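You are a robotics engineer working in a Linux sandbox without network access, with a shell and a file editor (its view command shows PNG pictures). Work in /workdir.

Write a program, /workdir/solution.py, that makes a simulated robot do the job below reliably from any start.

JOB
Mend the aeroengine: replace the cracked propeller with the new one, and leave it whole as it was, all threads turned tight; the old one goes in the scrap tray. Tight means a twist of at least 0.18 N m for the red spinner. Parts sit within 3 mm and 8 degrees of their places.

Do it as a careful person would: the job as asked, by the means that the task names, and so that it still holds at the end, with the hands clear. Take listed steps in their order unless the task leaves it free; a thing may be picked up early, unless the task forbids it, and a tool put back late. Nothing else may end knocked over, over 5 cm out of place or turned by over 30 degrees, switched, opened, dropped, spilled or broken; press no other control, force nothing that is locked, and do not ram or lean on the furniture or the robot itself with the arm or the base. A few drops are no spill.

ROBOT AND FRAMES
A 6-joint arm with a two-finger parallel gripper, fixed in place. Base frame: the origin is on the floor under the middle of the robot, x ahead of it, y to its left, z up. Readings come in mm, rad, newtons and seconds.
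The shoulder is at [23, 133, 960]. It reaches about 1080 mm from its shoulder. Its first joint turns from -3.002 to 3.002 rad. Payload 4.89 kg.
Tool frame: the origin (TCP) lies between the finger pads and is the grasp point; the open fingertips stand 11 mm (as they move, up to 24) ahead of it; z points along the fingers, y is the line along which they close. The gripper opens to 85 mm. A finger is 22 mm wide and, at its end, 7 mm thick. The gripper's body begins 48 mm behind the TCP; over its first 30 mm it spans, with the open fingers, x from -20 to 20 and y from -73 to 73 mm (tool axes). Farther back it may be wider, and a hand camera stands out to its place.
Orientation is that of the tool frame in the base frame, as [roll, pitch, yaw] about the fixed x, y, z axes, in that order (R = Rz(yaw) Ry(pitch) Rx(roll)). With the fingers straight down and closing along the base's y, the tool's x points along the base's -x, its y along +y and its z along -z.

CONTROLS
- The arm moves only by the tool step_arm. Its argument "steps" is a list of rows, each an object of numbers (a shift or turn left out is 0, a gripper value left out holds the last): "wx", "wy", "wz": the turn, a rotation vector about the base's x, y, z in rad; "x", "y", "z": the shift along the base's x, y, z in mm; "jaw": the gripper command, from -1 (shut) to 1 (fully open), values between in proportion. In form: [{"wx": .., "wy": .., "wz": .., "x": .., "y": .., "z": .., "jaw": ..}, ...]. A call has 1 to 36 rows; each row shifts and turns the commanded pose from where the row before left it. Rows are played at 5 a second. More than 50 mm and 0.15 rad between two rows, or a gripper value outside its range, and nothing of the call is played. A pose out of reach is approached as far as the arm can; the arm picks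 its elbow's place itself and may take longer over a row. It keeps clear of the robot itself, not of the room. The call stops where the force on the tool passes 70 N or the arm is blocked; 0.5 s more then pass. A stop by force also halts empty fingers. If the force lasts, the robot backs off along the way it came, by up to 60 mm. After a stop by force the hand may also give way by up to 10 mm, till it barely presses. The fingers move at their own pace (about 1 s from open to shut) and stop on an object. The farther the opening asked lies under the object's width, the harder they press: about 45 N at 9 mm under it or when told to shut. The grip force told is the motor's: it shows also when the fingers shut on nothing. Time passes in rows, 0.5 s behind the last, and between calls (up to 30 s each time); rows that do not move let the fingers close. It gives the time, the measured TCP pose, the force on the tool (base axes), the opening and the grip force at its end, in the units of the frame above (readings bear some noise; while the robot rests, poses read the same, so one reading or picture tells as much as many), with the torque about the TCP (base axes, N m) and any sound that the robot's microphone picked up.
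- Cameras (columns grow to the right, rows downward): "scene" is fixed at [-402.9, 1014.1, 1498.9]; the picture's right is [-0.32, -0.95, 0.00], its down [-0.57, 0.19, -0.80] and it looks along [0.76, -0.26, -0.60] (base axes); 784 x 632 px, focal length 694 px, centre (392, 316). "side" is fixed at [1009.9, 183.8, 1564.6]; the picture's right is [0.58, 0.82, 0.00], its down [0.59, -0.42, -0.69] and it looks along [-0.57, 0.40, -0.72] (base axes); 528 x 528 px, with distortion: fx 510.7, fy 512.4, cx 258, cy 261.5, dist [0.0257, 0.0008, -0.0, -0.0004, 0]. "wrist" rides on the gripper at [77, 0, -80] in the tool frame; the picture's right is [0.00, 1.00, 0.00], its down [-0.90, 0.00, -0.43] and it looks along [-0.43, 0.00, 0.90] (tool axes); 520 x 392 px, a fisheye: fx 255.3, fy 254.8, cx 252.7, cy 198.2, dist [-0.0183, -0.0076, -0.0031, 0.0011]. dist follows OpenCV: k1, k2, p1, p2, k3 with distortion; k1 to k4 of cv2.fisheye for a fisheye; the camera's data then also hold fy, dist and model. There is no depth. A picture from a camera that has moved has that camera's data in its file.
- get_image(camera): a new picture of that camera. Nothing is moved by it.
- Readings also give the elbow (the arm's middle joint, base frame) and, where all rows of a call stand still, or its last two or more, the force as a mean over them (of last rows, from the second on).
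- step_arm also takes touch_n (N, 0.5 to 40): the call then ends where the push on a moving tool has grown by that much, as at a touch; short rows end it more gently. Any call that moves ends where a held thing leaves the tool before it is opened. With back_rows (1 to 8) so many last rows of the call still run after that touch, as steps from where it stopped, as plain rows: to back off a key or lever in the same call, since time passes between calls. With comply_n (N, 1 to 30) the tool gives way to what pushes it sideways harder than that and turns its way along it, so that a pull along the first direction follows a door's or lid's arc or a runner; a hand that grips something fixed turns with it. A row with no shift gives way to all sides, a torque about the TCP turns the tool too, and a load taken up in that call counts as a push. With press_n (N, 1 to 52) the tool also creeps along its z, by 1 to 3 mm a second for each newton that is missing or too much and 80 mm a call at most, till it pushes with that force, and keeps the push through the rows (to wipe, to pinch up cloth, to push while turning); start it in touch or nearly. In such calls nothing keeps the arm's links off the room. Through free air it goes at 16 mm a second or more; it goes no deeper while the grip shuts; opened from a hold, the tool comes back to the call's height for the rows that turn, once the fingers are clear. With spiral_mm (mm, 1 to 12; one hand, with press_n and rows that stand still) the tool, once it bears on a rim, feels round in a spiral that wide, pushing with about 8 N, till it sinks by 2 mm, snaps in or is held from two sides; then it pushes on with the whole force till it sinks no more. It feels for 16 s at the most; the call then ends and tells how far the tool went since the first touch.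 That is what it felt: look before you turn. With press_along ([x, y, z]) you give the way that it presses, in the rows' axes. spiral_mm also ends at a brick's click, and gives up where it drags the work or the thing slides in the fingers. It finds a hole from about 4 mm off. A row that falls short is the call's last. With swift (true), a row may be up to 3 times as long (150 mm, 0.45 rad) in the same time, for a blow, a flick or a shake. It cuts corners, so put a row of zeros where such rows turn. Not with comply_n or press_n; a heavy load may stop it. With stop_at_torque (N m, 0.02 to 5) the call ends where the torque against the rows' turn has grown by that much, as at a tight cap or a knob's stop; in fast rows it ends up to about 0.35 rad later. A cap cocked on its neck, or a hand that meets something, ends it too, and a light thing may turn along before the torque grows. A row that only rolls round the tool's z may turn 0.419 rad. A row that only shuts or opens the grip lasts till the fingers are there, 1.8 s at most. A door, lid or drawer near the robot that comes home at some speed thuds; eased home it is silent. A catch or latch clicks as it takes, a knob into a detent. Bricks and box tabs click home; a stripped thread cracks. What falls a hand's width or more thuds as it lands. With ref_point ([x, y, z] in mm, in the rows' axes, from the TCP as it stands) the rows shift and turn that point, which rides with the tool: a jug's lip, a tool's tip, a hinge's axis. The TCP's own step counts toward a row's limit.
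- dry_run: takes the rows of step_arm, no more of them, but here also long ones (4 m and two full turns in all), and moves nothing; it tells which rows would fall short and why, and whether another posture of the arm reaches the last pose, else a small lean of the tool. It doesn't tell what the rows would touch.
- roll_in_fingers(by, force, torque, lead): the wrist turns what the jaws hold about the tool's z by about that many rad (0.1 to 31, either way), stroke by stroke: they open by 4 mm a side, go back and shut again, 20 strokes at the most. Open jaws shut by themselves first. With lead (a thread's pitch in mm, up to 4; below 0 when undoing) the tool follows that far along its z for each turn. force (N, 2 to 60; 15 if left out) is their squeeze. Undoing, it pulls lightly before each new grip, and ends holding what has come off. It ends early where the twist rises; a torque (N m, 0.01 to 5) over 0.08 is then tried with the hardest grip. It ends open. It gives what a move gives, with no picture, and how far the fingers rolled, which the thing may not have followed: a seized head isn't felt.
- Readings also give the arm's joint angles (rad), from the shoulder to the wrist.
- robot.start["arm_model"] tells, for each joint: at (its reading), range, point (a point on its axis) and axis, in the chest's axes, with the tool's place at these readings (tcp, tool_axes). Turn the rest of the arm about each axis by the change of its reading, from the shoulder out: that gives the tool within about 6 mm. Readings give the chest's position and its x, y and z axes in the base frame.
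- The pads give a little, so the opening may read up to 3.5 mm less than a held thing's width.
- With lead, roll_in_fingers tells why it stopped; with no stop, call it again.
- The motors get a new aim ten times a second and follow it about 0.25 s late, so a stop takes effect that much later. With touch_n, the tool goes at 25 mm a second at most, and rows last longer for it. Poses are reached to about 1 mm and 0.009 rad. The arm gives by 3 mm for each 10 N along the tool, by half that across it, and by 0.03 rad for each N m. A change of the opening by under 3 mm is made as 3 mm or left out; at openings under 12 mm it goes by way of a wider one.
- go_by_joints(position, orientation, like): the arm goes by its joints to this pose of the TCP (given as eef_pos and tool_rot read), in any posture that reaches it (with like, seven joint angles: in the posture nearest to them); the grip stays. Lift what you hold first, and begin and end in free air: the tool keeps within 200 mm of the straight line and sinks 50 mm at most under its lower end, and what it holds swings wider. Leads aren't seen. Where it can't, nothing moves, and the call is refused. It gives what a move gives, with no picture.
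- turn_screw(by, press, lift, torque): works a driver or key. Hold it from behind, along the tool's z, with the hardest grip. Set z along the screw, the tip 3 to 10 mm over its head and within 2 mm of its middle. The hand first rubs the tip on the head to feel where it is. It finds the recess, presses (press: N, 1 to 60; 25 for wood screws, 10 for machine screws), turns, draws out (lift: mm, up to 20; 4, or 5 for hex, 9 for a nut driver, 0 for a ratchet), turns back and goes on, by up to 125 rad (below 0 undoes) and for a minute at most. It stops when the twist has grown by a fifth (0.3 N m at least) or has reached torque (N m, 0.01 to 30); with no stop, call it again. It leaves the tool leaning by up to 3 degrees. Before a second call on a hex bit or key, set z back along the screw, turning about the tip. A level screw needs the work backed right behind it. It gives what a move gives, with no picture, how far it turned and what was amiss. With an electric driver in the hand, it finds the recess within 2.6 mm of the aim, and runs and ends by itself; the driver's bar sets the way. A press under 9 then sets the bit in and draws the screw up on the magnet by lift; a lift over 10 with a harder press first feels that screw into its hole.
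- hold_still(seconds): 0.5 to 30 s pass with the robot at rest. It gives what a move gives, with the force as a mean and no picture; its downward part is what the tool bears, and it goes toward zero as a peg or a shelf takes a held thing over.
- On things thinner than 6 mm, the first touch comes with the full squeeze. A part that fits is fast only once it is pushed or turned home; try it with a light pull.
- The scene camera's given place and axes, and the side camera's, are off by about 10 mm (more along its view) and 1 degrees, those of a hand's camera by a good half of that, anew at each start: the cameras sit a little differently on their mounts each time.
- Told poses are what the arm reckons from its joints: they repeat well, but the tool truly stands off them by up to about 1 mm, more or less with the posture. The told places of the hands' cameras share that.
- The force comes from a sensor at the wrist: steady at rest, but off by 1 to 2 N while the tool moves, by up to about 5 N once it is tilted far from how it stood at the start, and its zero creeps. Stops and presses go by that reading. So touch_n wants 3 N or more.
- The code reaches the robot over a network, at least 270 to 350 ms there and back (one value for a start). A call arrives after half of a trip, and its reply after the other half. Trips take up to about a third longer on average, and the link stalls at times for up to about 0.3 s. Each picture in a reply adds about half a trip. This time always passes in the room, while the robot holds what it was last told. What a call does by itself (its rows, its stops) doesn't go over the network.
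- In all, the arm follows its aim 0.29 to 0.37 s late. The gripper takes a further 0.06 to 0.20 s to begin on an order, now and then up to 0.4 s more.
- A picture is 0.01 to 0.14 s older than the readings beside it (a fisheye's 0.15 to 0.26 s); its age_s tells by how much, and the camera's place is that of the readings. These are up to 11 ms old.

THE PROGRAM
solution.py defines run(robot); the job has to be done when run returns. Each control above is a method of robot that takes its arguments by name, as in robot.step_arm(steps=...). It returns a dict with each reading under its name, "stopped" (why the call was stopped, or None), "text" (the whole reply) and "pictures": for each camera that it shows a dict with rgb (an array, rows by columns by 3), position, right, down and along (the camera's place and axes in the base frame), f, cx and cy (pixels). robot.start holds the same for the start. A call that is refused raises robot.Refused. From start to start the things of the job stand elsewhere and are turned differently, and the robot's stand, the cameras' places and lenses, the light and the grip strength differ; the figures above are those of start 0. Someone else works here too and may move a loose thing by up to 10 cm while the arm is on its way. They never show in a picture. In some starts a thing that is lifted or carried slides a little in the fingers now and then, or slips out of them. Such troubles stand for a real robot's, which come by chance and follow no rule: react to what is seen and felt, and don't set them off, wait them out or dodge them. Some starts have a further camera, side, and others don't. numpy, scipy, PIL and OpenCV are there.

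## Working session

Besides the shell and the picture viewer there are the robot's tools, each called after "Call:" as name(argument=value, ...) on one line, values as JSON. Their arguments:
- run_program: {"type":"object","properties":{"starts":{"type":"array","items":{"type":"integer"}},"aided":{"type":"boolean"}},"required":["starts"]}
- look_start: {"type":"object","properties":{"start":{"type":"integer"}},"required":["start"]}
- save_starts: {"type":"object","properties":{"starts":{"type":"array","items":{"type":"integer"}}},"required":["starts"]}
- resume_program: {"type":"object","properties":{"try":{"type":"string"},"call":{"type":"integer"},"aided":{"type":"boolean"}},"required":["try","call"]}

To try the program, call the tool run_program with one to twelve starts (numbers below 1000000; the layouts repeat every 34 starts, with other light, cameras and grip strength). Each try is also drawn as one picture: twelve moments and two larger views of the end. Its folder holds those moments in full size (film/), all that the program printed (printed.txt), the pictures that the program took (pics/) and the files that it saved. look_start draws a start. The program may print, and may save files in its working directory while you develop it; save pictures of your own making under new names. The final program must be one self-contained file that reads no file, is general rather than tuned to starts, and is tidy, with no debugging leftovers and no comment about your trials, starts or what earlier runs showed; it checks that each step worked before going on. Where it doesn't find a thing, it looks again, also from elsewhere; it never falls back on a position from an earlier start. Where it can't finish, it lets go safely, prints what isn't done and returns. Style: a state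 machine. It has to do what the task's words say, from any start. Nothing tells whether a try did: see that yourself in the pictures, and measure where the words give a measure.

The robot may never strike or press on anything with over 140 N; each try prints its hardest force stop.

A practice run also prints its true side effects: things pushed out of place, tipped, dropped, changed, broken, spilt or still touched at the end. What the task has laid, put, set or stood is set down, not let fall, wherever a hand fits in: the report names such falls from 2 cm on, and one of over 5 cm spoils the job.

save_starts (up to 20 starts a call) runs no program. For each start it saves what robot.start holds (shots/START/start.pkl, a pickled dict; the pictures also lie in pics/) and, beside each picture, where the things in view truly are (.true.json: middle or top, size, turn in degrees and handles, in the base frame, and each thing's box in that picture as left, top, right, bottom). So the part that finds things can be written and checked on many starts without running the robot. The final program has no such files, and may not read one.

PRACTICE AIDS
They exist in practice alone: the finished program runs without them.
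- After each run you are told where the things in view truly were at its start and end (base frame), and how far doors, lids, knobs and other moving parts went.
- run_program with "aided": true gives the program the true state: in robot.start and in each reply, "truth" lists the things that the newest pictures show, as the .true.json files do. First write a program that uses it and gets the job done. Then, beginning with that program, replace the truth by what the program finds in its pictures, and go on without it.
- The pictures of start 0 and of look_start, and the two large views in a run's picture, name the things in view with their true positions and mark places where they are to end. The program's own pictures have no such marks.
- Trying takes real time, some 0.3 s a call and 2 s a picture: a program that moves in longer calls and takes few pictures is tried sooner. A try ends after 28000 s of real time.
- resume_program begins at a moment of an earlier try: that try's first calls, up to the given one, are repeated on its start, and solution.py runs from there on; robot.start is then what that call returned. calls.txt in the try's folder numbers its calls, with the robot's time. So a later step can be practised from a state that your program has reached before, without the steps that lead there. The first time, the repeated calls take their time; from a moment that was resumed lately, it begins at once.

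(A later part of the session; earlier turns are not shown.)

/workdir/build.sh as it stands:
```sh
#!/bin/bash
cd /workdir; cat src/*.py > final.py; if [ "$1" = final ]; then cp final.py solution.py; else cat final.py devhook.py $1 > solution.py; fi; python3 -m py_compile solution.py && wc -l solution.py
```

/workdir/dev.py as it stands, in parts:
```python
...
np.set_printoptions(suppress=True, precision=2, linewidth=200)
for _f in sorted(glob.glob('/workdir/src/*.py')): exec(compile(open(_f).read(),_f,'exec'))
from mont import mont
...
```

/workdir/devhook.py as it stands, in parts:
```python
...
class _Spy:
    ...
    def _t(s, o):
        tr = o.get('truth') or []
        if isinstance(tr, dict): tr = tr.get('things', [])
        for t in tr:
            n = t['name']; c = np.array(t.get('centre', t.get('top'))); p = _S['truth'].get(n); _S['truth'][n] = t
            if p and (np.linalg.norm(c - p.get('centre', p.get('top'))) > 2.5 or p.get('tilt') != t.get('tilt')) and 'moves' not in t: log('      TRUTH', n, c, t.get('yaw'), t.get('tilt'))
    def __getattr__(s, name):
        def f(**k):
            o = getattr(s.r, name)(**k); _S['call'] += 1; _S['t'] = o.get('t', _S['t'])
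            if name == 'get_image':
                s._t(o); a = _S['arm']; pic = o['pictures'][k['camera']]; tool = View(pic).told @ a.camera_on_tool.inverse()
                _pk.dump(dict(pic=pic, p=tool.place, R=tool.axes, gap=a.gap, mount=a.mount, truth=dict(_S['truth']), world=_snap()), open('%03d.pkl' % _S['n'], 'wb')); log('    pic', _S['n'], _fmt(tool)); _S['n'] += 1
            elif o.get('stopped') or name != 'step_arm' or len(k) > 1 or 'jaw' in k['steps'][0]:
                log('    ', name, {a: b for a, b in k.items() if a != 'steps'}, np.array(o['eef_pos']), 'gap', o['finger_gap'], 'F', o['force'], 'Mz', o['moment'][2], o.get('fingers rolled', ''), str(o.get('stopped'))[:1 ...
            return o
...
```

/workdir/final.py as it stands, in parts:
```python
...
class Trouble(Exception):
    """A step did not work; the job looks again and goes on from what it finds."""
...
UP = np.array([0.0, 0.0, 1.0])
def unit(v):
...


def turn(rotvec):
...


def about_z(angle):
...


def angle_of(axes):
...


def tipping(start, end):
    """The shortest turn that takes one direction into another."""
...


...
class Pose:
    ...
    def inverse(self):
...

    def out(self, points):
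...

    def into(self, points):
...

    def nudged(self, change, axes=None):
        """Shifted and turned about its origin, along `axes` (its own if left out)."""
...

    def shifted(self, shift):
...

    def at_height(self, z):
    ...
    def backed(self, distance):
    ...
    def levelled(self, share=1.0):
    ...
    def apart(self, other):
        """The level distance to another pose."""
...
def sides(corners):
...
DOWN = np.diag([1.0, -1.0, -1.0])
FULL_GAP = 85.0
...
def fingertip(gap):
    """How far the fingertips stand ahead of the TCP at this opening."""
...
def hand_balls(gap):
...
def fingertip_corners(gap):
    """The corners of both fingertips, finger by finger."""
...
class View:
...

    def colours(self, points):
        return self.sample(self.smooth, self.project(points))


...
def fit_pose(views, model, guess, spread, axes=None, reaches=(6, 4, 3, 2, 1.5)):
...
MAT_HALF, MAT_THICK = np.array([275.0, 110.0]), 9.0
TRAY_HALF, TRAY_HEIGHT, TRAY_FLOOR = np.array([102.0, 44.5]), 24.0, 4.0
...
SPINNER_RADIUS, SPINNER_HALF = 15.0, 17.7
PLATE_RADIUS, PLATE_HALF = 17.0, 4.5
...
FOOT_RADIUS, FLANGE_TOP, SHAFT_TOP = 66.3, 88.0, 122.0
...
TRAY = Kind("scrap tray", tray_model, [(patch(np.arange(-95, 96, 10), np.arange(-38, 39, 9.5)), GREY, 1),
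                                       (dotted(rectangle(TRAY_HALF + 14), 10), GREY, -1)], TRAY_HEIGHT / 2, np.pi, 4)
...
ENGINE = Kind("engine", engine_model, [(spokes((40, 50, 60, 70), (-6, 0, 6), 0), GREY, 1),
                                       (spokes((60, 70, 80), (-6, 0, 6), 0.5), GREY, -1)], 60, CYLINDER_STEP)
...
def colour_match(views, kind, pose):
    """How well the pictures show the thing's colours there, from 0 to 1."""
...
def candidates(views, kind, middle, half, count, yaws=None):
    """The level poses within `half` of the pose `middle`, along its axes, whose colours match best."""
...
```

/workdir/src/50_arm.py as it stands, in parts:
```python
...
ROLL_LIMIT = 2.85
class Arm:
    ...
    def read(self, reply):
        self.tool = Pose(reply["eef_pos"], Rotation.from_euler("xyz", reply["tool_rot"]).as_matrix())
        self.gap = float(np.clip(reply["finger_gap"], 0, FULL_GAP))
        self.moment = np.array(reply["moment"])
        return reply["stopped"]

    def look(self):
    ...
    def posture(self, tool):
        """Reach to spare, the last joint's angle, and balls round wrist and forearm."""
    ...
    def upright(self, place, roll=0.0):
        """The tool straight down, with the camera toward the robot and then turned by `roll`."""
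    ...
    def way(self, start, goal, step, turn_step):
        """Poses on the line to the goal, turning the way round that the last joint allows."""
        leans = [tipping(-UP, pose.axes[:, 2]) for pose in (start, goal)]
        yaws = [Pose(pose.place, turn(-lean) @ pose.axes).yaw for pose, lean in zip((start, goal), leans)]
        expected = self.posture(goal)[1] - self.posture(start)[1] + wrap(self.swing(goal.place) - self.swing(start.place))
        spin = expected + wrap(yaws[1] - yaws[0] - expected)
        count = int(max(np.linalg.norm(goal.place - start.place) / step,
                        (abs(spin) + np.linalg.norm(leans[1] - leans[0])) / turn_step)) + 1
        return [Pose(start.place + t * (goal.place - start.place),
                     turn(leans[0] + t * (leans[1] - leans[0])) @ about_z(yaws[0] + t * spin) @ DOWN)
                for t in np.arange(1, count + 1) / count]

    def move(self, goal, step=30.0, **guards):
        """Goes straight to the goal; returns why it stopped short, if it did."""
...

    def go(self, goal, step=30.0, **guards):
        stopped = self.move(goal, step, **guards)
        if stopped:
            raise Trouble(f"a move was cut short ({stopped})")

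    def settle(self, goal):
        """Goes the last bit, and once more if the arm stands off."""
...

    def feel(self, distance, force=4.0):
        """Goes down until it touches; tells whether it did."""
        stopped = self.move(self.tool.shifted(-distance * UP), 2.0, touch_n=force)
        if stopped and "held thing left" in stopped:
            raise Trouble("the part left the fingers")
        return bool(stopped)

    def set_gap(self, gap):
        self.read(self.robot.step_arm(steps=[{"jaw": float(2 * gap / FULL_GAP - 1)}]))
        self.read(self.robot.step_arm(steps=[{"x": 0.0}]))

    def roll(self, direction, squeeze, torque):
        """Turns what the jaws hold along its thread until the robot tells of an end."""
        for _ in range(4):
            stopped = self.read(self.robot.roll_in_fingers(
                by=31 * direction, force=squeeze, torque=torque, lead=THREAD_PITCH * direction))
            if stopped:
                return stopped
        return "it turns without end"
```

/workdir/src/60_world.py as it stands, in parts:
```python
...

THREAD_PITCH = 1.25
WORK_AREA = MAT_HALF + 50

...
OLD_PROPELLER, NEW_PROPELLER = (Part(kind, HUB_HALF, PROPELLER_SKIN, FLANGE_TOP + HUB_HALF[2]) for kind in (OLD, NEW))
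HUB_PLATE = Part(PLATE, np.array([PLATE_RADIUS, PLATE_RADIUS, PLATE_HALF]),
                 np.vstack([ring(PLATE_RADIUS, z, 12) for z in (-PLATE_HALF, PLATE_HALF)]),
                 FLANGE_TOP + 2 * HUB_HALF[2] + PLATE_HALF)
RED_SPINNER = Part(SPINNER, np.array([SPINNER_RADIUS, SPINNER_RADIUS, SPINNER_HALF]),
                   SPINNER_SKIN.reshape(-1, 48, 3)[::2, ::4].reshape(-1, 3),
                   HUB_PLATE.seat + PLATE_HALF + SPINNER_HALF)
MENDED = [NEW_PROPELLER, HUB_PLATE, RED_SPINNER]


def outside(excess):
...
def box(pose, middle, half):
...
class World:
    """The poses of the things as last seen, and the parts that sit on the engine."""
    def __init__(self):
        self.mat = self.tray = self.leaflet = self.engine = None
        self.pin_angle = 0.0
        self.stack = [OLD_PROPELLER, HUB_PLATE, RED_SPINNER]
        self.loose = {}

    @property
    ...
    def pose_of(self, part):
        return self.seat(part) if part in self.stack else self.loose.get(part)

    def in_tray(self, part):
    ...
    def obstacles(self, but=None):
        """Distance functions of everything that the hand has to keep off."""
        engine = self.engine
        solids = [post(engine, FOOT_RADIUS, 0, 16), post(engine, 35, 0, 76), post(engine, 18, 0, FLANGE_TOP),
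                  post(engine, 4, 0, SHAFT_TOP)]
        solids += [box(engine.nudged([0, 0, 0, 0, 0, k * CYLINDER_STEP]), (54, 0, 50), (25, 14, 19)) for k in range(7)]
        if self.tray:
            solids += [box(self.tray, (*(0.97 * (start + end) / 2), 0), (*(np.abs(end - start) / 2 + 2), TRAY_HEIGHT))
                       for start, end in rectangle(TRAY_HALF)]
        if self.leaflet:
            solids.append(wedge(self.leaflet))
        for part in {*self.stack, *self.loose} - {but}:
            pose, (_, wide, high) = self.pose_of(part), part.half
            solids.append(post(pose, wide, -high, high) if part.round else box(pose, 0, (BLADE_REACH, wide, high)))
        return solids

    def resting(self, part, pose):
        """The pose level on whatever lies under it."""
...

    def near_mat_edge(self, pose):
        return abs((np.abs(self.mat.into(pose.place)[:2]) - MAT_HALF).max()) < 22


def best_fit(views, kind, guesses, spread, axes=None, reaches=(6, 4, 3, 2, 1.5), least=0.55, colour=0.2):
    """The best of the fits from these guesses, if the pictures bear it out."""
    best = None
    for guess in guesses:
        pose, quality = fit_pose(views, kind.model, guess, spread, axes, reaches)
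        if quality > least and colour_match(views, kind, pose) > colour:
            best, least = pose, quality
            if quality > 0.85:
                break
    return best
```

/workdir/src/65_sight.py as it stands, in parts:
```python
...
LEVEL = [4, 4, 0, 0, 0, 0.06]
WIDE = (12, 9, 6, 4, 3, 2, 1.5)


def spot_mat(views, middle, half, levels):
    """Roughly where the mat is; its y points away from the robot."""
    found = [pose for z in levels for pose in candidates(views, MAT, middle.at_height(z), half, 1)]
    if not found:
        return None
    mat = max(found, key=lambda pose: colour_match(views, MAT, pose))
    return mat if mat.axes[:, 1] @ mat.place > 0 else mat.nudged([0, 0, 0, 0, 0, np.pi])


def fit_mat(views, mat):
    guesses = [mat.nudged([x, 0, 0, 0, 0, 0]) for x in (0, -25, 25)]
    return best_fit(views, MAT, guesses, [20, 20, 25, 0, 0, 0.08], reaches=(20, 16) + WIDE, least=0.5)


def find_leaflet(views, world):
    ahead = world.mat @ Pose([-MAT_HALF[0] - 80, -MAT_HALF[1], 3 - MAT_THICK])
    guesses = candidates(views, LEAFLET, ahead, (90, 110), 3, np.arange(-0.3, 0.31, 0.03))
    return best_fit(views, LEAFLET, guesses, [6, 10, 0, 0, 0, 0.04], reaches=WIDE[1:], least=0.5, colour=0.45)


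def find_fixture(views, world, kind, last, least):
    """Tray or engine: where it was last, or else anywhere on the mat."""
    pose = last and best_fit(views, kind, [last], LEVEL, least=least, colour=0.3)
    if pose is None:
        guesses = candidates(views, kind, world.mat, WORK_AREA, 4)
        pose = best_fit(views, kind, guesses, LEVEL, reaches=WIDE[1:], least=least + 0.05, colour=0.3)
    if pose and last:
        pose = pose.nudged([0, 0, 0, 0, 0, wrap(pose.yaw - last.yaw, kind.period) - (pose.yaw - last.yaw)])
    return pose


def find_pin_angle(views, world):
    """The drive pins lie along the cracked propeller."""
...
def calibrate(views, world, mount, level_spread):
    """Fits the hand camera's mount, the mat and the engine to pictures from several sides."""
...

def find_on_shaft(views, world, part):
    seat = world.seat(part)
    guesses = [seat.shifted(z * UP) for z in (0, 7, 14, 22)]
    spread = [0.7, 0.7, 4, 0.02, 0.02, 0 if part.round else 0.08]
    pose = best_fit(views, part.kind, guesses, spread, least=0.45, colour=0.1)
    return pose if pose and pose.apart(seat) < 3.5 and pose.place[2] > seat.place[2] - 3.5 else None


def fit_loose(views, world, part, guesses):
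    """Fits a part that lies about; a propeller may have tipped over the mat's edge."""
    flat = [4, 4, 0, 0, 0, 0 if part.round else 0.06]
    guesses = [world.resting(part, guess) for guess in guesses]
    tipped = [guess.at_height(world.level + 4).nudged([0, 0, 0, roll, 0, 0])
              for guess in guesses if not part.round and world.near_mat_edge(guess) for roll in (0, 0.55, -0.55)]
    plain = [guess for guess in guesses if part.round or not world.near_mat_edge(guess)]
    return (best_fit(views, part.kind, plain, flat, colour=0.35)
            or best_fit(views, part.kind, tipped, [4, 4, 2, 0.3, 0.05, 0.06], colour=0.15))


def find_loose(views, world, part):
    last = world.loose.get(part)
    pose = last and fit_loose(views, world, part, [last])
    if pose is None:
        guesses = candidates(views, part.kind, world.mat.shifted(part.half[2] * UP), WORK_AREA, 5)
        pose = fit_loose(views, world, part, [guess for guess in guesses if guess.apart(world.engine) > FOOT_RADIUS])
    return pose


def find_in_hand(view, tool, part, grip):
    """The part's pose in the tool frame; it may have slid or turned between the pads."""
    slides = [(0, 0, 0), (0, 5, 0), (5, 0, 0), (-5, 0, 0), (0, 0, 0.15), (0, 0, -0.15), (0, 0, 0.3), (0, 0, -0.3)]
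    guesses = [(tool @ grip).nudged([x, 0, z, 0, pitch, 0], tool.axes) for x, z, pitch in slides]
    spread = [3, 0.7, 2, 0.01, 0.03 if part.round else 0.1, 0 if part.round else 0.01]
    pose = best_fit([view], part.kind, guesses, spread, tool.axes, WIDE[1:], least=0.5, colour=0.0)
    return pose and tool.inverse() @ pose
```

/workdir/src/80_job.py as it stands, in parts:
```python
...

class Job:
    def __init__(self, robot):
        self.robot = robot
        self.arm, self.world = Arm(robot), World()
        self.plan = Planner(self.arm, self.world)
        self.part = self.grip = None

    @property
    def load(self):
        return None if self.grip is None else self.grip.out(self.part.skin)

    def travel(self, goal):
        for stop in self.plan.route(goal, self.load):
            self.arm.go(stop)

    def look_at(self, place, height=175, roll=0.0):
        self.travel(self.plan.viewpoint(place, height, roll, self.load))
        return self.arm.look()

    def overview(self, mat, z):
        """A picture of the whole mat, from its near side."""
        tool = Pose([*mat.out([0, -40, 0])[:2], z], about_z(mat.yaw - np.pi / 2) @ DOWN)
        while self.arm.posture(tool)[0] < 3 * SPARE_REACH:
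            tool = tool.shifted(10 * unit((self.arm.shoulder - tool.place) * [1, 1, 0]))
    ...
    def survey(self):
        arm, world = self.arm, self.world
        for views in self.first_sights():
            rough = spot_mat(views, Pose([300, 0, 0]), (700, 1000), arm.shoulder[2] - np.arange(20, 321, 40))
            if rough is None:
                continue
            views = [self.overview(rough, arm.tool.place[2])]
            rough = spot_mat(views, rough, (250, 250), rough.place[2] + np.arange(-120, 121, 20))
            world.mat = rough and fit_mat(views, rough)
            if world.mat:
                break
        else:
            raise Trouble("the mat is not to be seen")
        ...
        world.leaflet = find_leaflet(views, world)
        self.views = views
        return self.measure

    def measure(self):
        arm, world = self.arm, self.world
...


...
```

View /workdir/v/a.png

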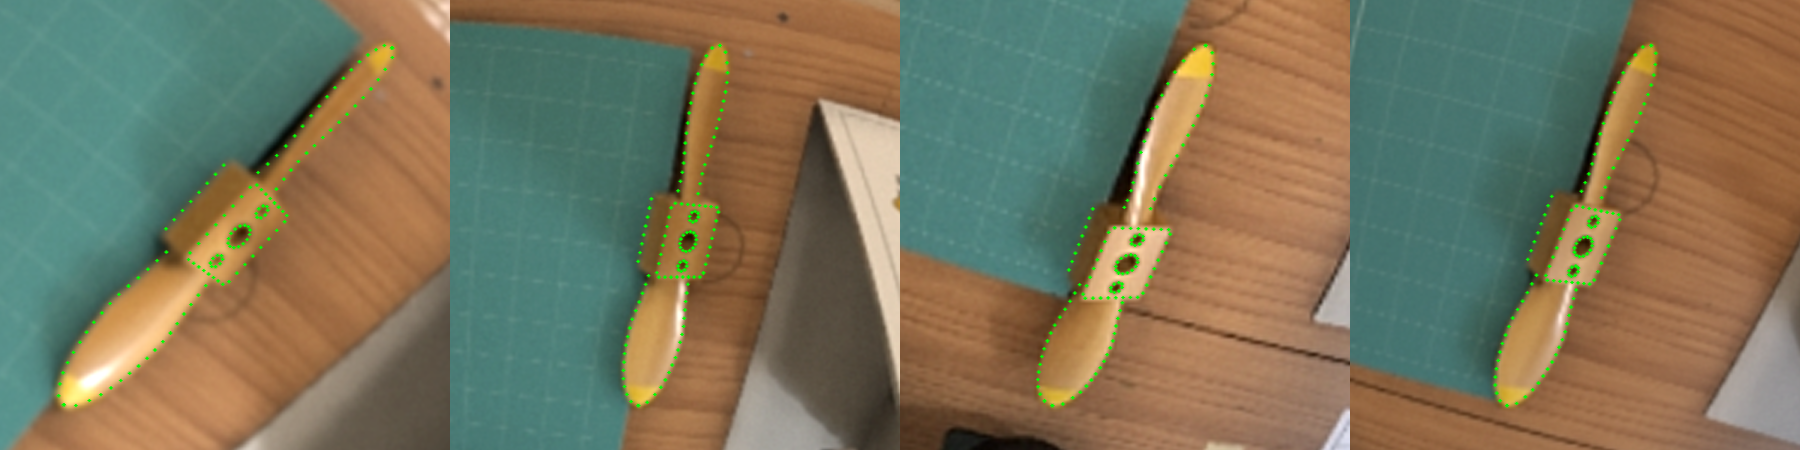

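```bash
cd /workdir && ls src && python3 - <<'E'
import re
def sub(f,a,b):
    f=[x for x in __import__('glob').glob('src/'+f+'*')][0]; s=open(f).read(); assert s.count(a)==1,(f,a,s.count(a)); open(f,'w').write(s.replace(a,b))
def cut(f,a,new):
    f=[x for x in __import__('glob').glob('src/'+f+'*')][0]; s=open(f).read(); i=s.index(a); open(f,'w').write(s[:i]+new)

sub('50_arm','''    def go(self, goal''','''    def go(self, goal''')
cut('50_arm','    def feel(self','''    def feel(self, distance, force=4.0):
        """Goes down until it touches; tells whether it did."""
        stopped = self.move(self.tool.shifted(-distance * UP), 2.0, touch_n=force)
        if stopped and "held thing left" in stopped:
            raise Trouble("the part left the fingers")
        return bool(stopped)

    def stay(self, rows=3, **guards):
        return self.read(self.robot.step_arm(steps=[{"x": 0.0}] * rows, **guards))

    def draw_back(self, distance):
        """Backs off along the fingers, giving way where something binds."""
        goal = self.tool.backed(distance)
        for _ in range(4):
            left = (self.tool.place - goal.place) @ goal.axes[:, 2]
            stopped = self.move(self.tool.backed(left), 5.0, touch_n=7)
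            if not stopped or "held thing left" in stopped:
                return
            self.stay(comply_n=2)
        raise Trouble("the hand is caught")

    def set_gap(self, gap):
        self.read(self.robot.step_arm(steps=[{"jaw": float(2 * min(gap / FULL_GAP, 1) - 1)}]))
        self.stay(1)

    def roll(self, direction, squeeze, torque):
        """Turns what the jaws hold along its thread until the robot tells of an end."""
        for _ in range(3):
            stopped = self.read(self.robot.roll_in_fingers(
                by=31 * direction, force=squeeze, torque=torque, lead=THREAD_PITCH * direction))
            if stopped:
                return stopped
        return "it turns without end"

    def twist(self, torque):
        """Turns the shut hand slowly the tightening way; returns the twist that it met, and eases off."""
        self.stay()
        start, unloaded = self.tool, self.moment[2]
        self.robot.step_arm(steps=[{"wz": -0.008}] * 36, stop_at_torque=torque)
        self.stay()
        return self.moment[2] - unloaded


''')

sub('60_world','''MENDED = [NEW_PROPELLER, HUB_PLATE, RED_SPINNER]
''','''MENDED = [NEW_PROPELLER, HUB_PLATE, RED_SPINNER]
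PARTS = MENDED + [OLD_PROPELLER]
''')
sub('60_world','''    @property
    def round(self):
        return not self.kind.period
''','''    @property
    def round(self):
        return not self.kind.period

    @property
    def turns(self):
        """The turns about its axis that leave it the same, the smallest first."""
        return sorted(np.radians(np.arange(-180, 180, 18 if self.round else 180)), key=abs)
''')
sub('60_world','''        self.stack = [OLD_PROPELLER, HUB_PLATE, RED_SPINNER]
        self.loose = {}
''','''        self.stack = {OLD_PROPELLER: 0.0, HUB_PLATE: 0.0, RED_SPINNER: 0.0}  # and how far each is above its seat
        self.loose = {}
''')
sub('60_world','''        return self.seat(part) if part in self.stack else self.loose.get(part)
''','''        return self.seat(part).shifted(self.stack[part] * UP) if part in self.stack else self.loose.get(part)

    def forget(self, part):
        self.stack.pop(part, None)
        self.loose.pop(part, None)

    @property
    def wanted(self):
        """The part that goes on the shaft next, once the cracked propeller is off."""
        return None if OLD_PROPELLER in self.stack else next((part for part in MENDED if part not in self.stack), None)
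''')
sub('60_world','''        for part in {*self.stack, *self.loose} - {but}:
            pose''','''        for part in (part for part in PARTS if part is not but and self.pose_of(part)):
            pose''')
cut('60_world','''    def near_mat_edge''','''    def mat_margin(self, points):
        """How far within the mat's edge the points lie."""
        return -(np.abs(self.mat.into(points)[..., :2]) - MAT_HALF).max(-1)


''')

sub('65_sight','''def spot_mat(''','''def best_fit(views, kind, guesses, spread, axes=None, reaches=(6, 4, 3, 2, 1.5), least=0.55, colour=0.2):
    """The best of the fits from these guesses, if the pictures bear it out, and its quality."""
    best = None
    for guess in guesses:
        pose, quality = fit_pose(views, kind.model, guess, spread, axes, reaches)
        if quality > least and colour_match(views, kind, pose) > colour:
            best, least = pose, quality
            if quality > SURE:
                break
    return best, least


def spot_mat(''')
sub('65_sight','''WIDE = (12, 9, 6, 4, 3, 2, 1.5)
''','''WIDE = (12, 9, 6, 4, 3, 2, 1.5)
SURE = 0.82
''')
sub('65_sight','least=0.5)\n\n\ndef find_leaflet','least=0.5)[0]\n\n\ndef find_leaflet')
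sub('65_sight','least=0.5, colour=0.45)','least=0.5, colour=0.45)[0]')
sub('65_sight','least=least, colour=0.3)','least=least, colour=0.3)[0]')
sub('65_sight','least=least + 0.05, colour=0.3)','least=least + 0.05, colour=0.3)[0]')
cut('65_sight','def find_on_shaft','''def find_on_shaft(views, world, part):
    """How far above its seat the part sits on the shaft, if it does."""
    seat = world.seat(part)
    guesses = [seat.shifted(z * UP) for z in np.arange(0, SHAFT_TOP + part.half[2] - part.seat + 3, 4)]
    spread = [0.7, 0.7, 3, 0.02, 0.02, 0 if part.round else 0.08]
    pose, _ = best_fit(views, part.kind, guesses, spread, least=0.55, colour=0.3)
    if pose is None or pose.apart(seat) > 3.5 or pose.place[2] < seat.place[2] - 3.5:
        return None
    return max(pose.place[2] - seat.place[2], 0.0)


def fit_loose(views, world, part, spots):
    """Fits a part that lies about: level, or else tipped over."""
    level = [world.resting(part, spot) for spot in spots]
    flat = [pose for pose in level if abs(world.mat_margin(pose.place)) > 4]
    pose, quality = best_fit(views, part.kind, flat, [4, 4, 0, 0, 0, 0 if part.round else 0.06], least=0.6, colour=0.35)
    if pose and quality > SURE:
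        return pose
    if part is RED_SPINNER:
        tipped = [spot.nudged([0, 0, -3, 0, 0, yaw]).nudged([0, 0, 0, 0, 1.7, 0])
                  for spot in level for yaw in np.arange(0, 2 * np.pi, 0.8)]
        spread = [1, 4, 4, 0.3, 0.15, 0]
    else:
        tipped = [spot.at_height(max(spot.place[2], world.level + 4)).nudged([0, 0, 0, roll, 0, 0])
                  for spot in level for roll in (0, 0.35, -0.35, 0.65, -0.65, 1.57)]
        spread = [4, 4, 2, 0.3, 0.2 if part.round else 0.05, 0 if part.round else 0.06]
    tipped = [spot for spot in spots if spot.tilt > 0.1] + tipped
    return best_fit(views, part.kind, tipped, spread, least=quality + 0.08, colour=0.35)[0] or pose


def find_loose(views, world, part, area=WORK_AREA):
    last = world.loose.get(part)
    pose = last and fit_loose(views, world, part, [last])
    if pose is None:
        spots = candidates(views, part.kind, world.mat.shifted(part.half[2] * UP), area, 4)
        pose = fit_loose(views, world, part, [spot for spot in spots if spot.apart(world.engine) > FOOT_RADIUS])
    return pose


def find_in_hand(view, tool, part, grip):
    """The part's pose in the tool frame; the pads may have squared it, and it may have slid between them."""
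    across = grip.axes[:, 1]
    flush = tipping(across, np.array([0, np.sign(across[1]), 0]))
    if part.round:
        flush = tipping(grip.axes[:, 2], unit(grip.axes[:, 2] * [1, 0, 1]))
    grips = [Pose(grip.place * [1, 0, 1], turn(share * flush) @ grip.axes)
             for share in ((1, 0.5, 0) if np.linalg.norm(flush) > 0.1 else (1,))]
    slides = [(0, 0, 0), (0, 5, 0), (5, 0, 0), (-5, 0, 0), (0, 0, 0.15), (0, 0, -0.15), (0, 0, 0.3), (0, 0, -0.3)]
    guesses = [(tool @ held).nudged([x, 0, z, 0, pitch, 0], tool.axes) for x, z, pitch in slides for held in grips]
    spread = [3, 0.7, 2, 0.01 if len(grips) == 1 else 0.1, 0.03 if part.round else 0.1, 0 if part.round else 0.01]
    pose, _ = best_fit([view], part.kind, guesses, spread, tool.axes, WIDE[1:], least=0.5, colour=0.0)
    return pose and tool.inverse() @ pose


''')
E
cat > src/70_plan.py <<'E'
# ---------------------------------------------------------------- planning

SPARE_REACH, GRASP_ROOM, TRAVEL_ROOM = 5.0, 4.0, 10.0
APPROACH, TOE = 55.0, 2.0
PLAYS = (18.0, 10.0)
MAX_LEAN, TIPPED = 0.62, 0.15


@dataclass
class Station:
    """Where the tool takes a part or lets it go, and how wide the fingers open there."""
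    tool: Pose
    opening: float


class Planner:
    def __init__(self, arm, world):
        self.arm, self.world = arm, world

    def rooms(self, tool, gap, solids, load=None):
        """How far hand, wrist and load keep off each obstacle; minus infinity where the arm cannot stand so."""
        spare, roll, links = self.arm.posture(tool)
        if spare < SPARE_REACH or abs(roll) > ROLL_LIMIT:
            return np.full(len(solids), -np.inf)
        balls = hand_balls(round(gap))
        if load is not None:
            balls = np.vstack([balls, np.column_stack([load, np.zeros(len(load))])])
        points, radii = np.vstack([tool.out(balls[:, :3]), links[:, :3]]), np.append(balls[:, 3], links[:, 3])
        return np.array([(solid(points) - radii).min() for solid in solids])

    def station(self, tools, width, solids, load=None):
        """The first of these poses that the hand can come to along its fingers."""
        for tool, play in product(tools, PLAYS):
            if all(self.rooms(tool.backed(back), width + play, solids, load).min() > GRASP_ROOM
                   for back in (3, APPROACH, APPROACH / 2)):
                return Station(tool, width + play)
        return None

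    def route(self, goal, load=None):
        """Stops on the lowest clear way to the goal."""
        arm, start, solids = self.arm, self.arm.tool, self.world.obstacles()
        ends = np.array([self.rooms(pose, arm.gap, solids, load) for pose in (start, goal)])
        needed = np.where(np.isfinite(ends), np.minimum(ends - 1, TRAVEL_ROOM), TRAVEL_ROOM).min(0)

        def raised(pose, z, pull):
            lifted = pose.backed(max(z - pose.place[2], 0) / -pose.axes[2, 2])
            return lifted.shifted(pull * unit((arm.shoulder - pose.place) * [1, 1, 0]))

        def clear(stops):
            return all((self.rooms(pose, arm.gap, solids, load) > needed).all()
                       for first, second in zip([start] + stops, stops) for pose in arm.way(first, second, 12, 0.12))

        if clear([goal]):
            return [goal]
        for pull, height in product((0, 25, 60, 120), (120, 150, 170, 190, 220)):
            stops = [raised(pose, self.world.level + height, pull) for pose in (start, goal)] + [goal]
            if clear(stops):
                return stops
        raise Trouble("there is no clear way")

    def viewpoint(self, place, height, roll, load=None):
        """A pose from which the hand camera looks down on the place."""
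        solids = self.world.obstacles()
        for pull, more in product(range(0, 200, 20), (0, 0.4, -0.4)):
            tool = self.arm.upright([*place[:2], self.world.level + height], roll + more)
            tool = tool.shifted(pull * unit((self.arm.shoulder - tool.place) * [1, 1, 0]) - 20 * tool.axes[:, 0])
            if self.rooms(tool, self.arm.gap, solids, load).min() > 1.5 * TRAVEL_ROOM:
                return tool
        raise Trouble("there is no place to look from")

    def reach_down(self, axes, through, width, bottom):
        """The tool along these axes through a point, with its fingertips just over what lies below."""
        tool = Pose(through, axes)
        corners = tool.out(np.vstack([fingertip_corners(gap).reshape(-1, 3) for gap in (width, width + 8)]))
        floor = np.maximum(self.world.floor(corners, 2.5), bottom)
        return tool.backed((floor + TOE - corners[:, 2]).max() / -axes[2, 2])

    def grasp(self, part):
        """A grasp across the part, as square to it as the room allows."""
        world, pose = self.world, self.world.pose_of(part)
        on_shaft, tipped = part in world.stack, pose.tilt > TIPPED
        if part.round and tipped:
            heading = np.arctan2(pose.axes[1, 2], pose.axes[0, 2])
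            yaws, width = (heading, heading + np.pi), 2 * part.half[1]
        else:
            yaws = pose.yaw + np.array(part.turns)
            width = 2 * np.abs(pose.levelled(0).axes[:, 1:].T @ about_z(pose.yaw)[:, 1]) @ part.half[1:]
        pitches = [0] if on_shaft else [0, 10, -10, 18, -18, 26, -26, 34, -34]
        rolls = [0] if on_shaft or part is HUB_PLATE else [0, 6, -6, 12, -12, 16, -16]
        bottom = -np.inf if tipped else pose.place[2] - part.half[2] + (1.0 if part is RED_SPINNER else 0.0)
        options = []
        for pitch, roll, yaw in product(np.radians(pitches), np.radians(rolls), yaws):
            axes = about_z(yaw) @ turn([roll, 0, 0]) @ turn([0, pitch, 0]) @ DOWN
            tool = self.reach_down(axes, pose.place, width, bottom)
            sideways, forward = np.arcsin(np.clip(np.abs(pose.axes[:, 2] @ axes[:, 1::-1]), 0, 1))
            options.append((forward + 2 * sideways + 0.02 * abs(self.arm.posture(tool)[1]), tool))
        tools = [tool for _, tool in sorted(options, key=lambda option: option[0])]
        return self.station(tools, width, world.obstacles(but=part))

    def mounting(self, part, grip):
        """The pose that has the held part on its seat."""
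        seat = self.world.seat(part)
        tools = [seat.nudged([0, 0, 0, 0, 0, angle]) @ grip.inverse() for angle in part.turns]
        if not part.round or part is RED_SPINNER:
            tools.sort(key=lambda tool: abs(self.arm.posture(tool)[1]))
        return self.station(tools, 2 * part.half[1], self.world.obstacles())

    def placing(self, part, grip, target):
        """The pose that sets the held part down at the target, as level as the hand's lean allows."""
        lean = tipping((target @ grip.inverse()).axes[:, 2], -UP)
        excess = max(0.0, 1 - MAX_LEAN / max(np.linalg.norm(lean), 1e-6))
        tool = Pose(target.place, turn(excess * lean) @ target.axes) @ grip.inverse()
        points = tool.out(np.vstack([grip.out(part.skin), *fingertip_corners(self.arm.gap)]))
        return tool.shifted((self.world.floor(target.place) - points[:, 2].min()) * UP)

    def scrapping(self, part, grip):
        """The pose that lays the held propeller along the scrap tray."""
        options = [(abs(y) / 100 + abs(roll), self.placing(part, grip, self.world.tray.nudged([0, y, 0, roll, 0, 0])
                                                           .nudged([0, 0, 0, 0, 0, angle])))
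                   for y, roll, angle in product((0, 7, -7, 13, -13), (0, 0.14, -0.14, 0.26, -0.26), part.turns)]
        options.sort(key=lambda option: option[0] + 0.02 * abs(self.arm.posture(option[1])[1]))
        return self.station([tool for _, tool in options], self.arm.gap + 1, self.world.obstacles(), grip.out(part.skin))

    def parking(self, part, grip):
        """The pose that sets the held part down on a free stretch of the mat, where it is easy to take again."""
        world, arm = self.world, self.arm
        solids = world.obstacles() + [box(world.tray, 0, (*TRAY_HALF, TRAY_HEIGHT))]
        held = (arm.tool @ grip).levelled()
        yaws = [held.yaw] if part.round else held.yaw + np.radians(np.arange(-90, 90, 15))
        options = []
        for x, y, yaw in product(np.arange(-250, 251, 12.5), np.arange(-80, 81, 10), yaws):
            target = Pose(world.mat.out([x, y, part.half[2]]), about_z(yaw))
            outline = target.out(part.skin[::3] * [1, 1, 0])
            margin = world.mat_margin(outline).min()
            if margin > 8:
                room = min((solid(np.vstack([outline, outline + 60 * UP])).min() for solid in solids))
                worth = min(room, 70) + 0.6 * min(margin, 60) - 0.06 * target.apart(arm.tool) - 4 * abs(yaw - held.yaw)
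                options += [(worth, target)] if room > 12 else []
        for _, target in sorted(options, key=lambda option: -option[0]):
            if arm.posture(arm.upright(target.place + (APPROACH + 20) * UP))[0] < 5 * SPARE_REACH:
                continue
            tools = [self.placing(part, grip, target.nudged([0, 0, 0, 0, 0, angle])) for angle in part.turns]
            station = self.station(tools, max(arm.gap + 1, 2 * part.half[1]), solids)
            if station:
                return station
        return None


E
python3 - <<'E'
s=open('/workdir/src/80_job.py').read()
s=s[:s.index('    def measure(self):')]
s=s.replace('''class Job:
    def __init__(self, robot):
        self.robot = robot
        self.arm, self.world = Arm(robot), World()
        self.plan = Planner(self.arm, self.world)
        self.part = self.grip = None
''','''TIGHT, TIGHTEN_TO, PROOF_TWIST = 0.18, 0.27, 0.25
SEAT_PLAY, SQUARE, MOST_TROUBLES = 2.5, 0.07, 14


class Job:
    """The state machine: each state is a method that returns the next one."""

    def __init__(self, robot):
        self.robot = robot
        self.arm, self.world = Arm(robot), World()
        self.plan = Planner(self.arm, self.world)
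        self.part = None  # the part being worked on
        self.grip = None  # its pose in the tool frame while it is held
        self.measured = self.scrapped = self.tight = False
''')
s+='''    def feel_spinner(self):
        """Touches the spinner's tip with the shut fingers; returns how much higher it is than reckoned."""
        arm = self.arm
        top = self.world.seat(RED_SPINNER).place + SPINNER_HALF * UP
        above = arm.upright(top + (fingertip(0) + 22) * UP)
        above = above.shifted(3.5 * above.axes[:, 1])
        self.travel(above.backed(15))
        arm.set_gap(0)
        arm.go(above, 8)
        if not arm.feel(44):
            raise Trouble("the spinner was not felt")
        rise = arm.tool.place[2] - fingertip(0) - top[2]
        arm.go(arm.tool.backed(8), 8)
        arm.set_gap(FULL_GAP)
        return rise

    def measure(self):
        arm, world = self.arm, self.world
        views = [self.look_at(world.engine.place, 205, roll) for roll in (-1.5, 1.5, 0)]
        world.engine = find_fixture(views[-1:], world, ENGINE, world.engine, 0.4) or world.engine
        views.insert(0, self.whole_mat)
        arm.mount = calibrate(views, world, arm.mount, 10)
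        rise = self.feel_spinner() * UP
        world.mat, world.engine = world.mat.shifted(rise), world.engine.shifted(rise)
        views.append(arm.look())
        arm.mount = calibrate(views, world, arm.mount, 0)
        world.pin_angle = find_pin_angle(views, world)
        world.leaflet = find_leaflet(views, world)
        world.tray = find_fixture(views[:1], world, TRAY, None, 0.45)
        self.measured = True
        return self.choose

    def refresh(self, view):
        """Follows whatever the picture shows; anything loose may have been moved."""
        world = self.world
        engine = find_fixture([view], world, ENGINE, world.engine, 0.45) if view.shows(world.engine) else None
        world.engine = engine or world.engine
        if world.tray and view.shows(world.tray):
            world.tray = find_fixture([view], world, TRAY, world.tray, 0.45) or world.tray
        for part, last in list(world.loose.items()):
            pose = find_loose([view], world, part) if view.shows(last) else None
            if pose:
                world.loose[part] = pose
            elif part is self.part:
                world.forget(part)
        return engine is not None

    def choose(self):
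        world = self.world
        top = next(reversed(world.stack), None)
        self.part = next((part for part in PARTS if world.pose_of(part) is None), None)
        if self.part or world.tray is None:
            return self.find
        if top and (OLD_PROPELLER in world.stack or world.stack[top] > SEAT_PLAY):
            self.part = top
        else:
            self.part = world.wanted if self.scrapped else OLD_PROPELLER
        return self.grasp if self.part else self.inspect

    def find(self):
        """Looks for a missing part, or the tray, all along the mat and from several sides."""
        world, part = self.world, self.part
        places = [world.mat.out([x, 0, 0]) for x in (-230, -80, 70, 220)]
        places.sort(key=lambda place: np.linalg.norm(place - self.arm.tool.place))
        if part is None:
            places.sort(key=lambda place: -world.mat.into(place)[0])
        self.arm.set_gap(FULL_GAP)
        for (roll, area), place in product(((0, WORK_AREA), (1.4, WORK_AREA + 70), (-1.4, WORK_AREA + 140)), places):
            view = self.look_at(place, 175, roll)
            self.refresh(view)
            if part is None:
                world.tray = find_fixture([view], world, TRAY, None, 0.45)
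            else:
                self.spot(view, part, area)
            if world.pose_of(part) if part else world.tray:
                return self.choose
        raise Trouble(f"the {part.kind.name if part else TRAY.name} is not to be seen")

    def spot(self, view, part, area):
        world = self.world
        pose = find_loose([view], world, part, area)
        if pose:
            world.loose[part] = pose
        elif view.shows(world.engine) and all(other.seat < part.seat for other in world.stack):
            above = find_on_shaft([view], world, part)
            if above is not None:
                world.stack[part] = above

    def approach(self, plan, hover):
        """Goes over the planned station and looks, until the plan holds still."""
        arm = self.arm
        station = plan()
        for _ in range(5):
            if station is None:
                raise Trouble(f"the hand has no room for the {self.part.kind.name}")
            if self.grip is None and abs(arm.gap - station.opening) > 3:
                arm.set_gap(station.opening)
            self.travel(hover(station.tool))
            view = arm.look()
            if self.grip is not None:
                self.follow_grip(view)
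            engine_seen = self.refresh(view)
            if self.grip is None and self.world.pose_of(self.part) is None:
                raise Trouble(f"the {self.part.kind.name} is gone from its place")
            if not engine_seen and station.tool.apart(self.world.engine) < FOOT_RADIUS:
                raise Trouble("the engine is gone from its place")
            before, station = station, plan()
            if station and station.tool.apart(before.tool) < 4 and abs(station.opening - before.opening) < 3 and \\
                    np.linalg.norm(angle_of(station.tool.axes @ before.tool.axes.T)) < 0.1:
                arm.settle(hover(station.tool))
                return station
        raise Trouble(f"the place for the {self.part.kind.name} does not hold still")

    def follow_grip(self, view):
        grip = find_in_hand(view, self.arm.tool, self.part, self.grip) if self.holding else None
        if grip is None:
            raise Trouble(f"the {self.part.kind.name} is not seen in the fingers")
        self.grip = grip

    def grasp(self):
        arm, world, part = self.arm, self.world, self.part
        station = self.approach(lambda: self.plan.grasp(part), lambda tool: tool.backed(APPROACH))
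        arm.go(station.tool, 5, touch_n=6)
        grip = arm.tool.inverse() @ world.pose_of(part)
        if part is RED_SPINNER and part in world.stack:
            self.tight = False
            if not any("come off" in arm.roll(-1, 30, torque) for torque in (0.4, 0.6)):
                raise Trouble("the spinner does not come off")
        arm.set_gap(0)
        if not self.holding:
            raise Trouble(f"the fingers missed the {part.kind.name}")
        self.grip = grip
        self.scrapped &= part is not OLD_PROPELLER
        world.forget(part)
        arm.draw_back(APPROACH)
        self.follow_grip(arm.look())
        return self.deliver

    def deliver(self):
        square = self.grip.tilt < SQUARE
        return self.mount if self.part is self.world.wanted and self.scrapped and square else self.set_down

    def let_go(self, opening):
        self.arm.set_gap(opening)
        self.grip = None

    def set_down(self):
        arm, world, part = self.arm, self.world, self.part
        plan = self.plan.scrapping if part is OLD_PROPELLER else self.plan.parking
        station = self.approach(lambda: plan(part, self.grip), lambda tool: tool.backed(APPROACH))
        arm.go(station.tool.backed(7), 5, touch_n=5)
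        if not arm.feel(18):
            raise Trouble(f"the {part.kind.name} met no ground")
        world.loose[part] = world.resting(part, arm.tool @ self.grip)
        self.let_go(station.opening)
        arm.draw_back(APPROACH)
        self.refresh(arm.look())
        if part is OLD_PROPELLER:
            self.scrapped = world.in_tray(part)
        return self.choose

    def mount(self):
        arm, world, part = self.arm, self.world, self.part
        clear = SHAFT_TOP + 14 - (part.seat - part.half[2])
        station = self.approach(lambda: self.plan.mounting(part, self.grip), lambda tool: tool.shifted(clear * UP))
        if self.grip.tilt > SQUARE:
            return self.set_down
        seated = station.tool.place[2] + (THREAD_LENGTH if part is RED_SPINNER else 0.0)
        if not arm.feel(clear + 6):
            raise Trouble(f"the {part.kind.name} missed the shaft")
        for attempt in range(5):
            if arm.tool.place[2] < seated + SEAT_PLAY:
                break
            if attempt == 4 or arm.tool.apart(station.tool) > 6:
                raise Trouble(f"the {part.kind.name} does not go down the shaft")
            arm.stay(press_n=8, spiral_mm=4)
        if not self.holding:
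            raise Trouble(f"the {part.kind.name} left the fingers")
        if part is RED_SPINNER:
            return self.tighten
        world.stack[part] = 0.0
        self.let_go(station.opening)
        arm.draw_back(APPROACH)
        return self.choose

    def tighten(self):
        arm, world = self.arm, self.world
        self.grip, world.stack[RED_SPINNER] = None, THREAD_LENGTH
        if "twist" not in arm.roll(1, 20, TIGHTEN_TO):
            raise Trouble("the spinner does not take its thread")
        arm.set_gap(0)
        self.tight = self.holding and arm.twist(PROOF_TWIST) > TIGHT + 0.03
        self.let_go(2 * SPINNER_RADIUS + PLAYS[0])
        arm.draw_back(APPROACH)
        if not self.tight:
            raise Trouble("the spinner is not tight")
        world.stack[RED_SPINNER] = 0.0
        return self.choose

    def inspect(self):
        """The stack is as high as it was, and the cracked propeller lies in the tray."""
        world = self.world
        self.refresh(self.look_at(world.engine.place, 205))
        if not self.tight or abs(self.feel_spinner()) > SEAT_PLAY:
            world.stack[RED_SPINNER] = THREAD_LENGTH
            raise Trouble("the spinner is not home")
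        self.part = OLD_PROPELLER
        self.refresh(self.look_at(world.tray.place, 205))
        self.scrapped = world.in_tray(OLD_PROPELLER)
        if not self.scrapped:
            raise Trouble("the cracked propeller is not in the tray")
        print("The new propeller is on, the spinner is tight and the cracked propeller lies in the tray.")
        return None

    def recover(self):
        """Backs off and looks at how things stand."""
        arm, world = self.arm, self.world
        arm.stay(6)
        if self.grip is not None and not self.holding:
            self.grip = None
        if self.grip is None:
            arm.set_gap(max(arm.gap, 2 * PLATE_RADIUS + PLAYS[1]))
        if world.engine is None or arm.tool.place[2] < world.level + SHAFT_TOP + APPROACH:
            arm.draw_back(APPROACH if world.engine else 0)
        if not self.measured:
            return self.survey
        self.part = self.part if self.grip else None
        self.refresh(self.look_at(world.engine.place, 205))
        return self.deliver if self.grip else self.choose

    def give_up(self):
        """Sets down what the hand holds, opens it and says what is left to do."""
        arm, world = self.arm, self.world
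        try:
            if self.grip is not None:
                station = self.plan.parking(self.part, self.grip)
                if station:
                    self.travel(station.tool.backed(APPROACH))
                arm.feel(200)
            self.let_go(arm.gap + PLAYS[0])
            arm.draw_back(APPROACH)
        except (Trouble, self.robot.Refused) as trouble:
            print(f"The hand stays where it is: {trouble}.")
        undone = [f"mounting the {part.kind.name}" for part in MENDED
                  if OLD_PROPELLER in world.stack or world.stack.get(part, np.inf) > SEAT_PLAY]
        undone += [] if self.tight else ["tightening the spinner"]
        undone += [] if self.scrapped else ["scrapping the cracked propeller"]
        print("Not done:", ", ".join(undone) or "the last check")


def run(robot):
    job = Job(robot)
    state, troubles = job.survey, 0
    while state:
        try:
            state = state()
        except (Trouble, robot.Refused) as trouble:
            troubles += 1
            print(f"Trouble in {state.__name__}: {trouble}.")
            state = job.recover if troubles < MOST_TROUBLES else job.give_up
'''
s=s.replace("self.views = views\n","self.whole_mat = views[0]\n")
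s=s.replace('''    def travel(self, goal):''','''    @property
    def holding(self):
        return self.arm.gap > 6 and self.arm.squeeze > 5

    def travel(self, goal):''')
open('/workdir/src/80_job.py','w').write(s)
def sub(f,a,b):
    f=[x for x in __import__('glob').glob('/workdir/src/'+f+'*')][0]; s=open(f).read(); assert s.count(a)==1,(f,a,s.count(a)); open(f,'w').write(s.replace(a,b))
sub('50_arm','''        self.moment = np.array(reply["moment"])
''','''        self.squeeze, self.moment = reply["gripper_force"], np.array(reply["moment"])
''')
sub('50_arm','''        start, unloaded = self.tool, self.moment[2]
''','''        unloaded = self.moment[2]
''')
sub('50_arm','''returns the twist that it met, and eases off''','''returns the twist that it met''')
sub('60_world','THREAD_PITCH = 1.25\n','THREAD_PITCH, THREAD_LENGTH = 1.25, 5.5\n')
sub('10_view','''    def colours(self''','''    def shows(self, pose):
        """Whether a thing there would be near enough, and well within the picture."""
        offset = self.camera.into(pose.place)
        return np.linalg.norm(offset) < 400 and unit(offset)[2] > 0.7

    def colours(self''')
sub('70_plan','pose.levelled(0).axes','pose.axes')
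E
sed -i 's/isinstance(x, Grasp): return .*/isinstance(x, Station): return "S(%s o%.0f)" % (_fmt(x.tool), x.opening)/; s/for _n in (.grasp., .parking., .mounting.)/for _n in ("grasp", "parking", "mounting", "scrapping")/' devhook.py
python3 - <<'E'
s=open('/workdir/devhook.py').read()
s=s.replace("and 'moves' not in t:","and 'moves' not in t and n != 'scrap tray':")
s=s.replace("np.array(o['eef_pos']), 'gap', o['finger_gap'],","np.array(o['eef_pos']), 'gap', o['finger_gap'], o['gripper_force'],")
s=s.replace("str(o.get('stopped'))[:110]","str(o.get('stopped') or '')[:70]")
open('/workdir/devhook.py','w').write(s)
E
./build.sh
```

```text
00_head.py
05_hand.py
10_view.py
20_fit.py
30_models.py
40_find.py
50_arm.py
60_world.py
65_sight.py
70_plan.py
80_job.py
1463 solution.py
```

Call:
run_program(starts=[0], aided=true)

```text
start 0: the program ran to its end; ended at 4247 s after 581 calls; force stops 0; side effects: none; picture: runs/013_start0/film.png
truly, at the start (base frame, mm): model aeroengine middle [578.0, 696.0, 850.0], turned -18.0 degrees; new propeller middle [414.0, 789.0, 796.0], turned -167.0 degrees; hub plate middle [578.0, 694.0, 895.0], turned -18.0 degrees; red spinner middle [578.0, 694.0, 918.0], turned -18.0 degrees; cracked propeller middle [578.0, 694.0, 884.0], turned -18.0 degrees; scrap tray top [795.0, 507.0, 793.0], turned -45.0 degrees
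truly, at the end (base frame, mm): model aeroengine middle [573.0, 696.0, 850.0], turned -55.0 degrees; new propeller middle [572.0, 695.0, 884.0], turned 126.0 degrees; hub plate middle [572.0, 695.0, 895.0], turned -28.0 degrees; red spinner middle [572.0, 695.0, 918.0], turned -84.0 degrees; cracked propeller middle [797.0, 509.0, 800.0], turned 46.0 degrees; scrap tray top [795.0, 508.0, 793.0], turned -45.0 degrees; teal project board middle [638.0, 663.0, 784.0], turned -45.0 degrees; timer dial middle [643.0, 948.0, 828.0], turned to 0.0 degrees (shut 0.0, open 355.0); steel parts dish middle [742.0, 877.0, 801.0], turned -45.0 degrees; kitchen timer middle [643.0, 948.0, 797.0], turned -45.0 degrees; pencil middle [831.0, 795.0, 784.0], turned 43.0 degrees; scrap tray middle [795.0, 508.0, 801.0], turned -45.0 degrees
truly, parts that move: timer dial turns from 0 (shut) to 355 (open) degrees: 0 at the start, 0 to 0 on the way, 0 at the end; right mouse button turns from 0 (shut) to 2 (open) degrees: -0 at the start, -0 to -0 on the way, -0 at the end; left mouse button turns from 0 (shut) to 2 (open) degrees: -0 at the start, -0 to -0 on the way, -0 at the end; scroll wheel turns from 0 (shut) to 360 (open) degrees: 0 at the start, 0 to 0 on the way, 0 at the end
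Trouble in grasp: the hand has no room for the hub plate.
Trouble in tighten: the spinner is not tight.
Trouble in tighten: the spinner is not tight.
Trouble in tighten: the spinner is not tight.
Trouble in tighten: the spinner is not tight.
Trouble in tighten: the spinner is not tight.
Trouble in tighten: the spinner is not tight.
Trouble in tighten: the spinner is not tight.
Trouble in tighten: the spinner is not tight.
Trouble in tighten: the spinner is not tight.
Trouble in tighten: the spinner is not tight.
Trouble in tighten: the spinner is not tight.
Trouble in tighten: the spinner is not tight.
Trouble in tighten: the spinner is not tight.
Not done: mounting the spinner, tightening the spinner
```

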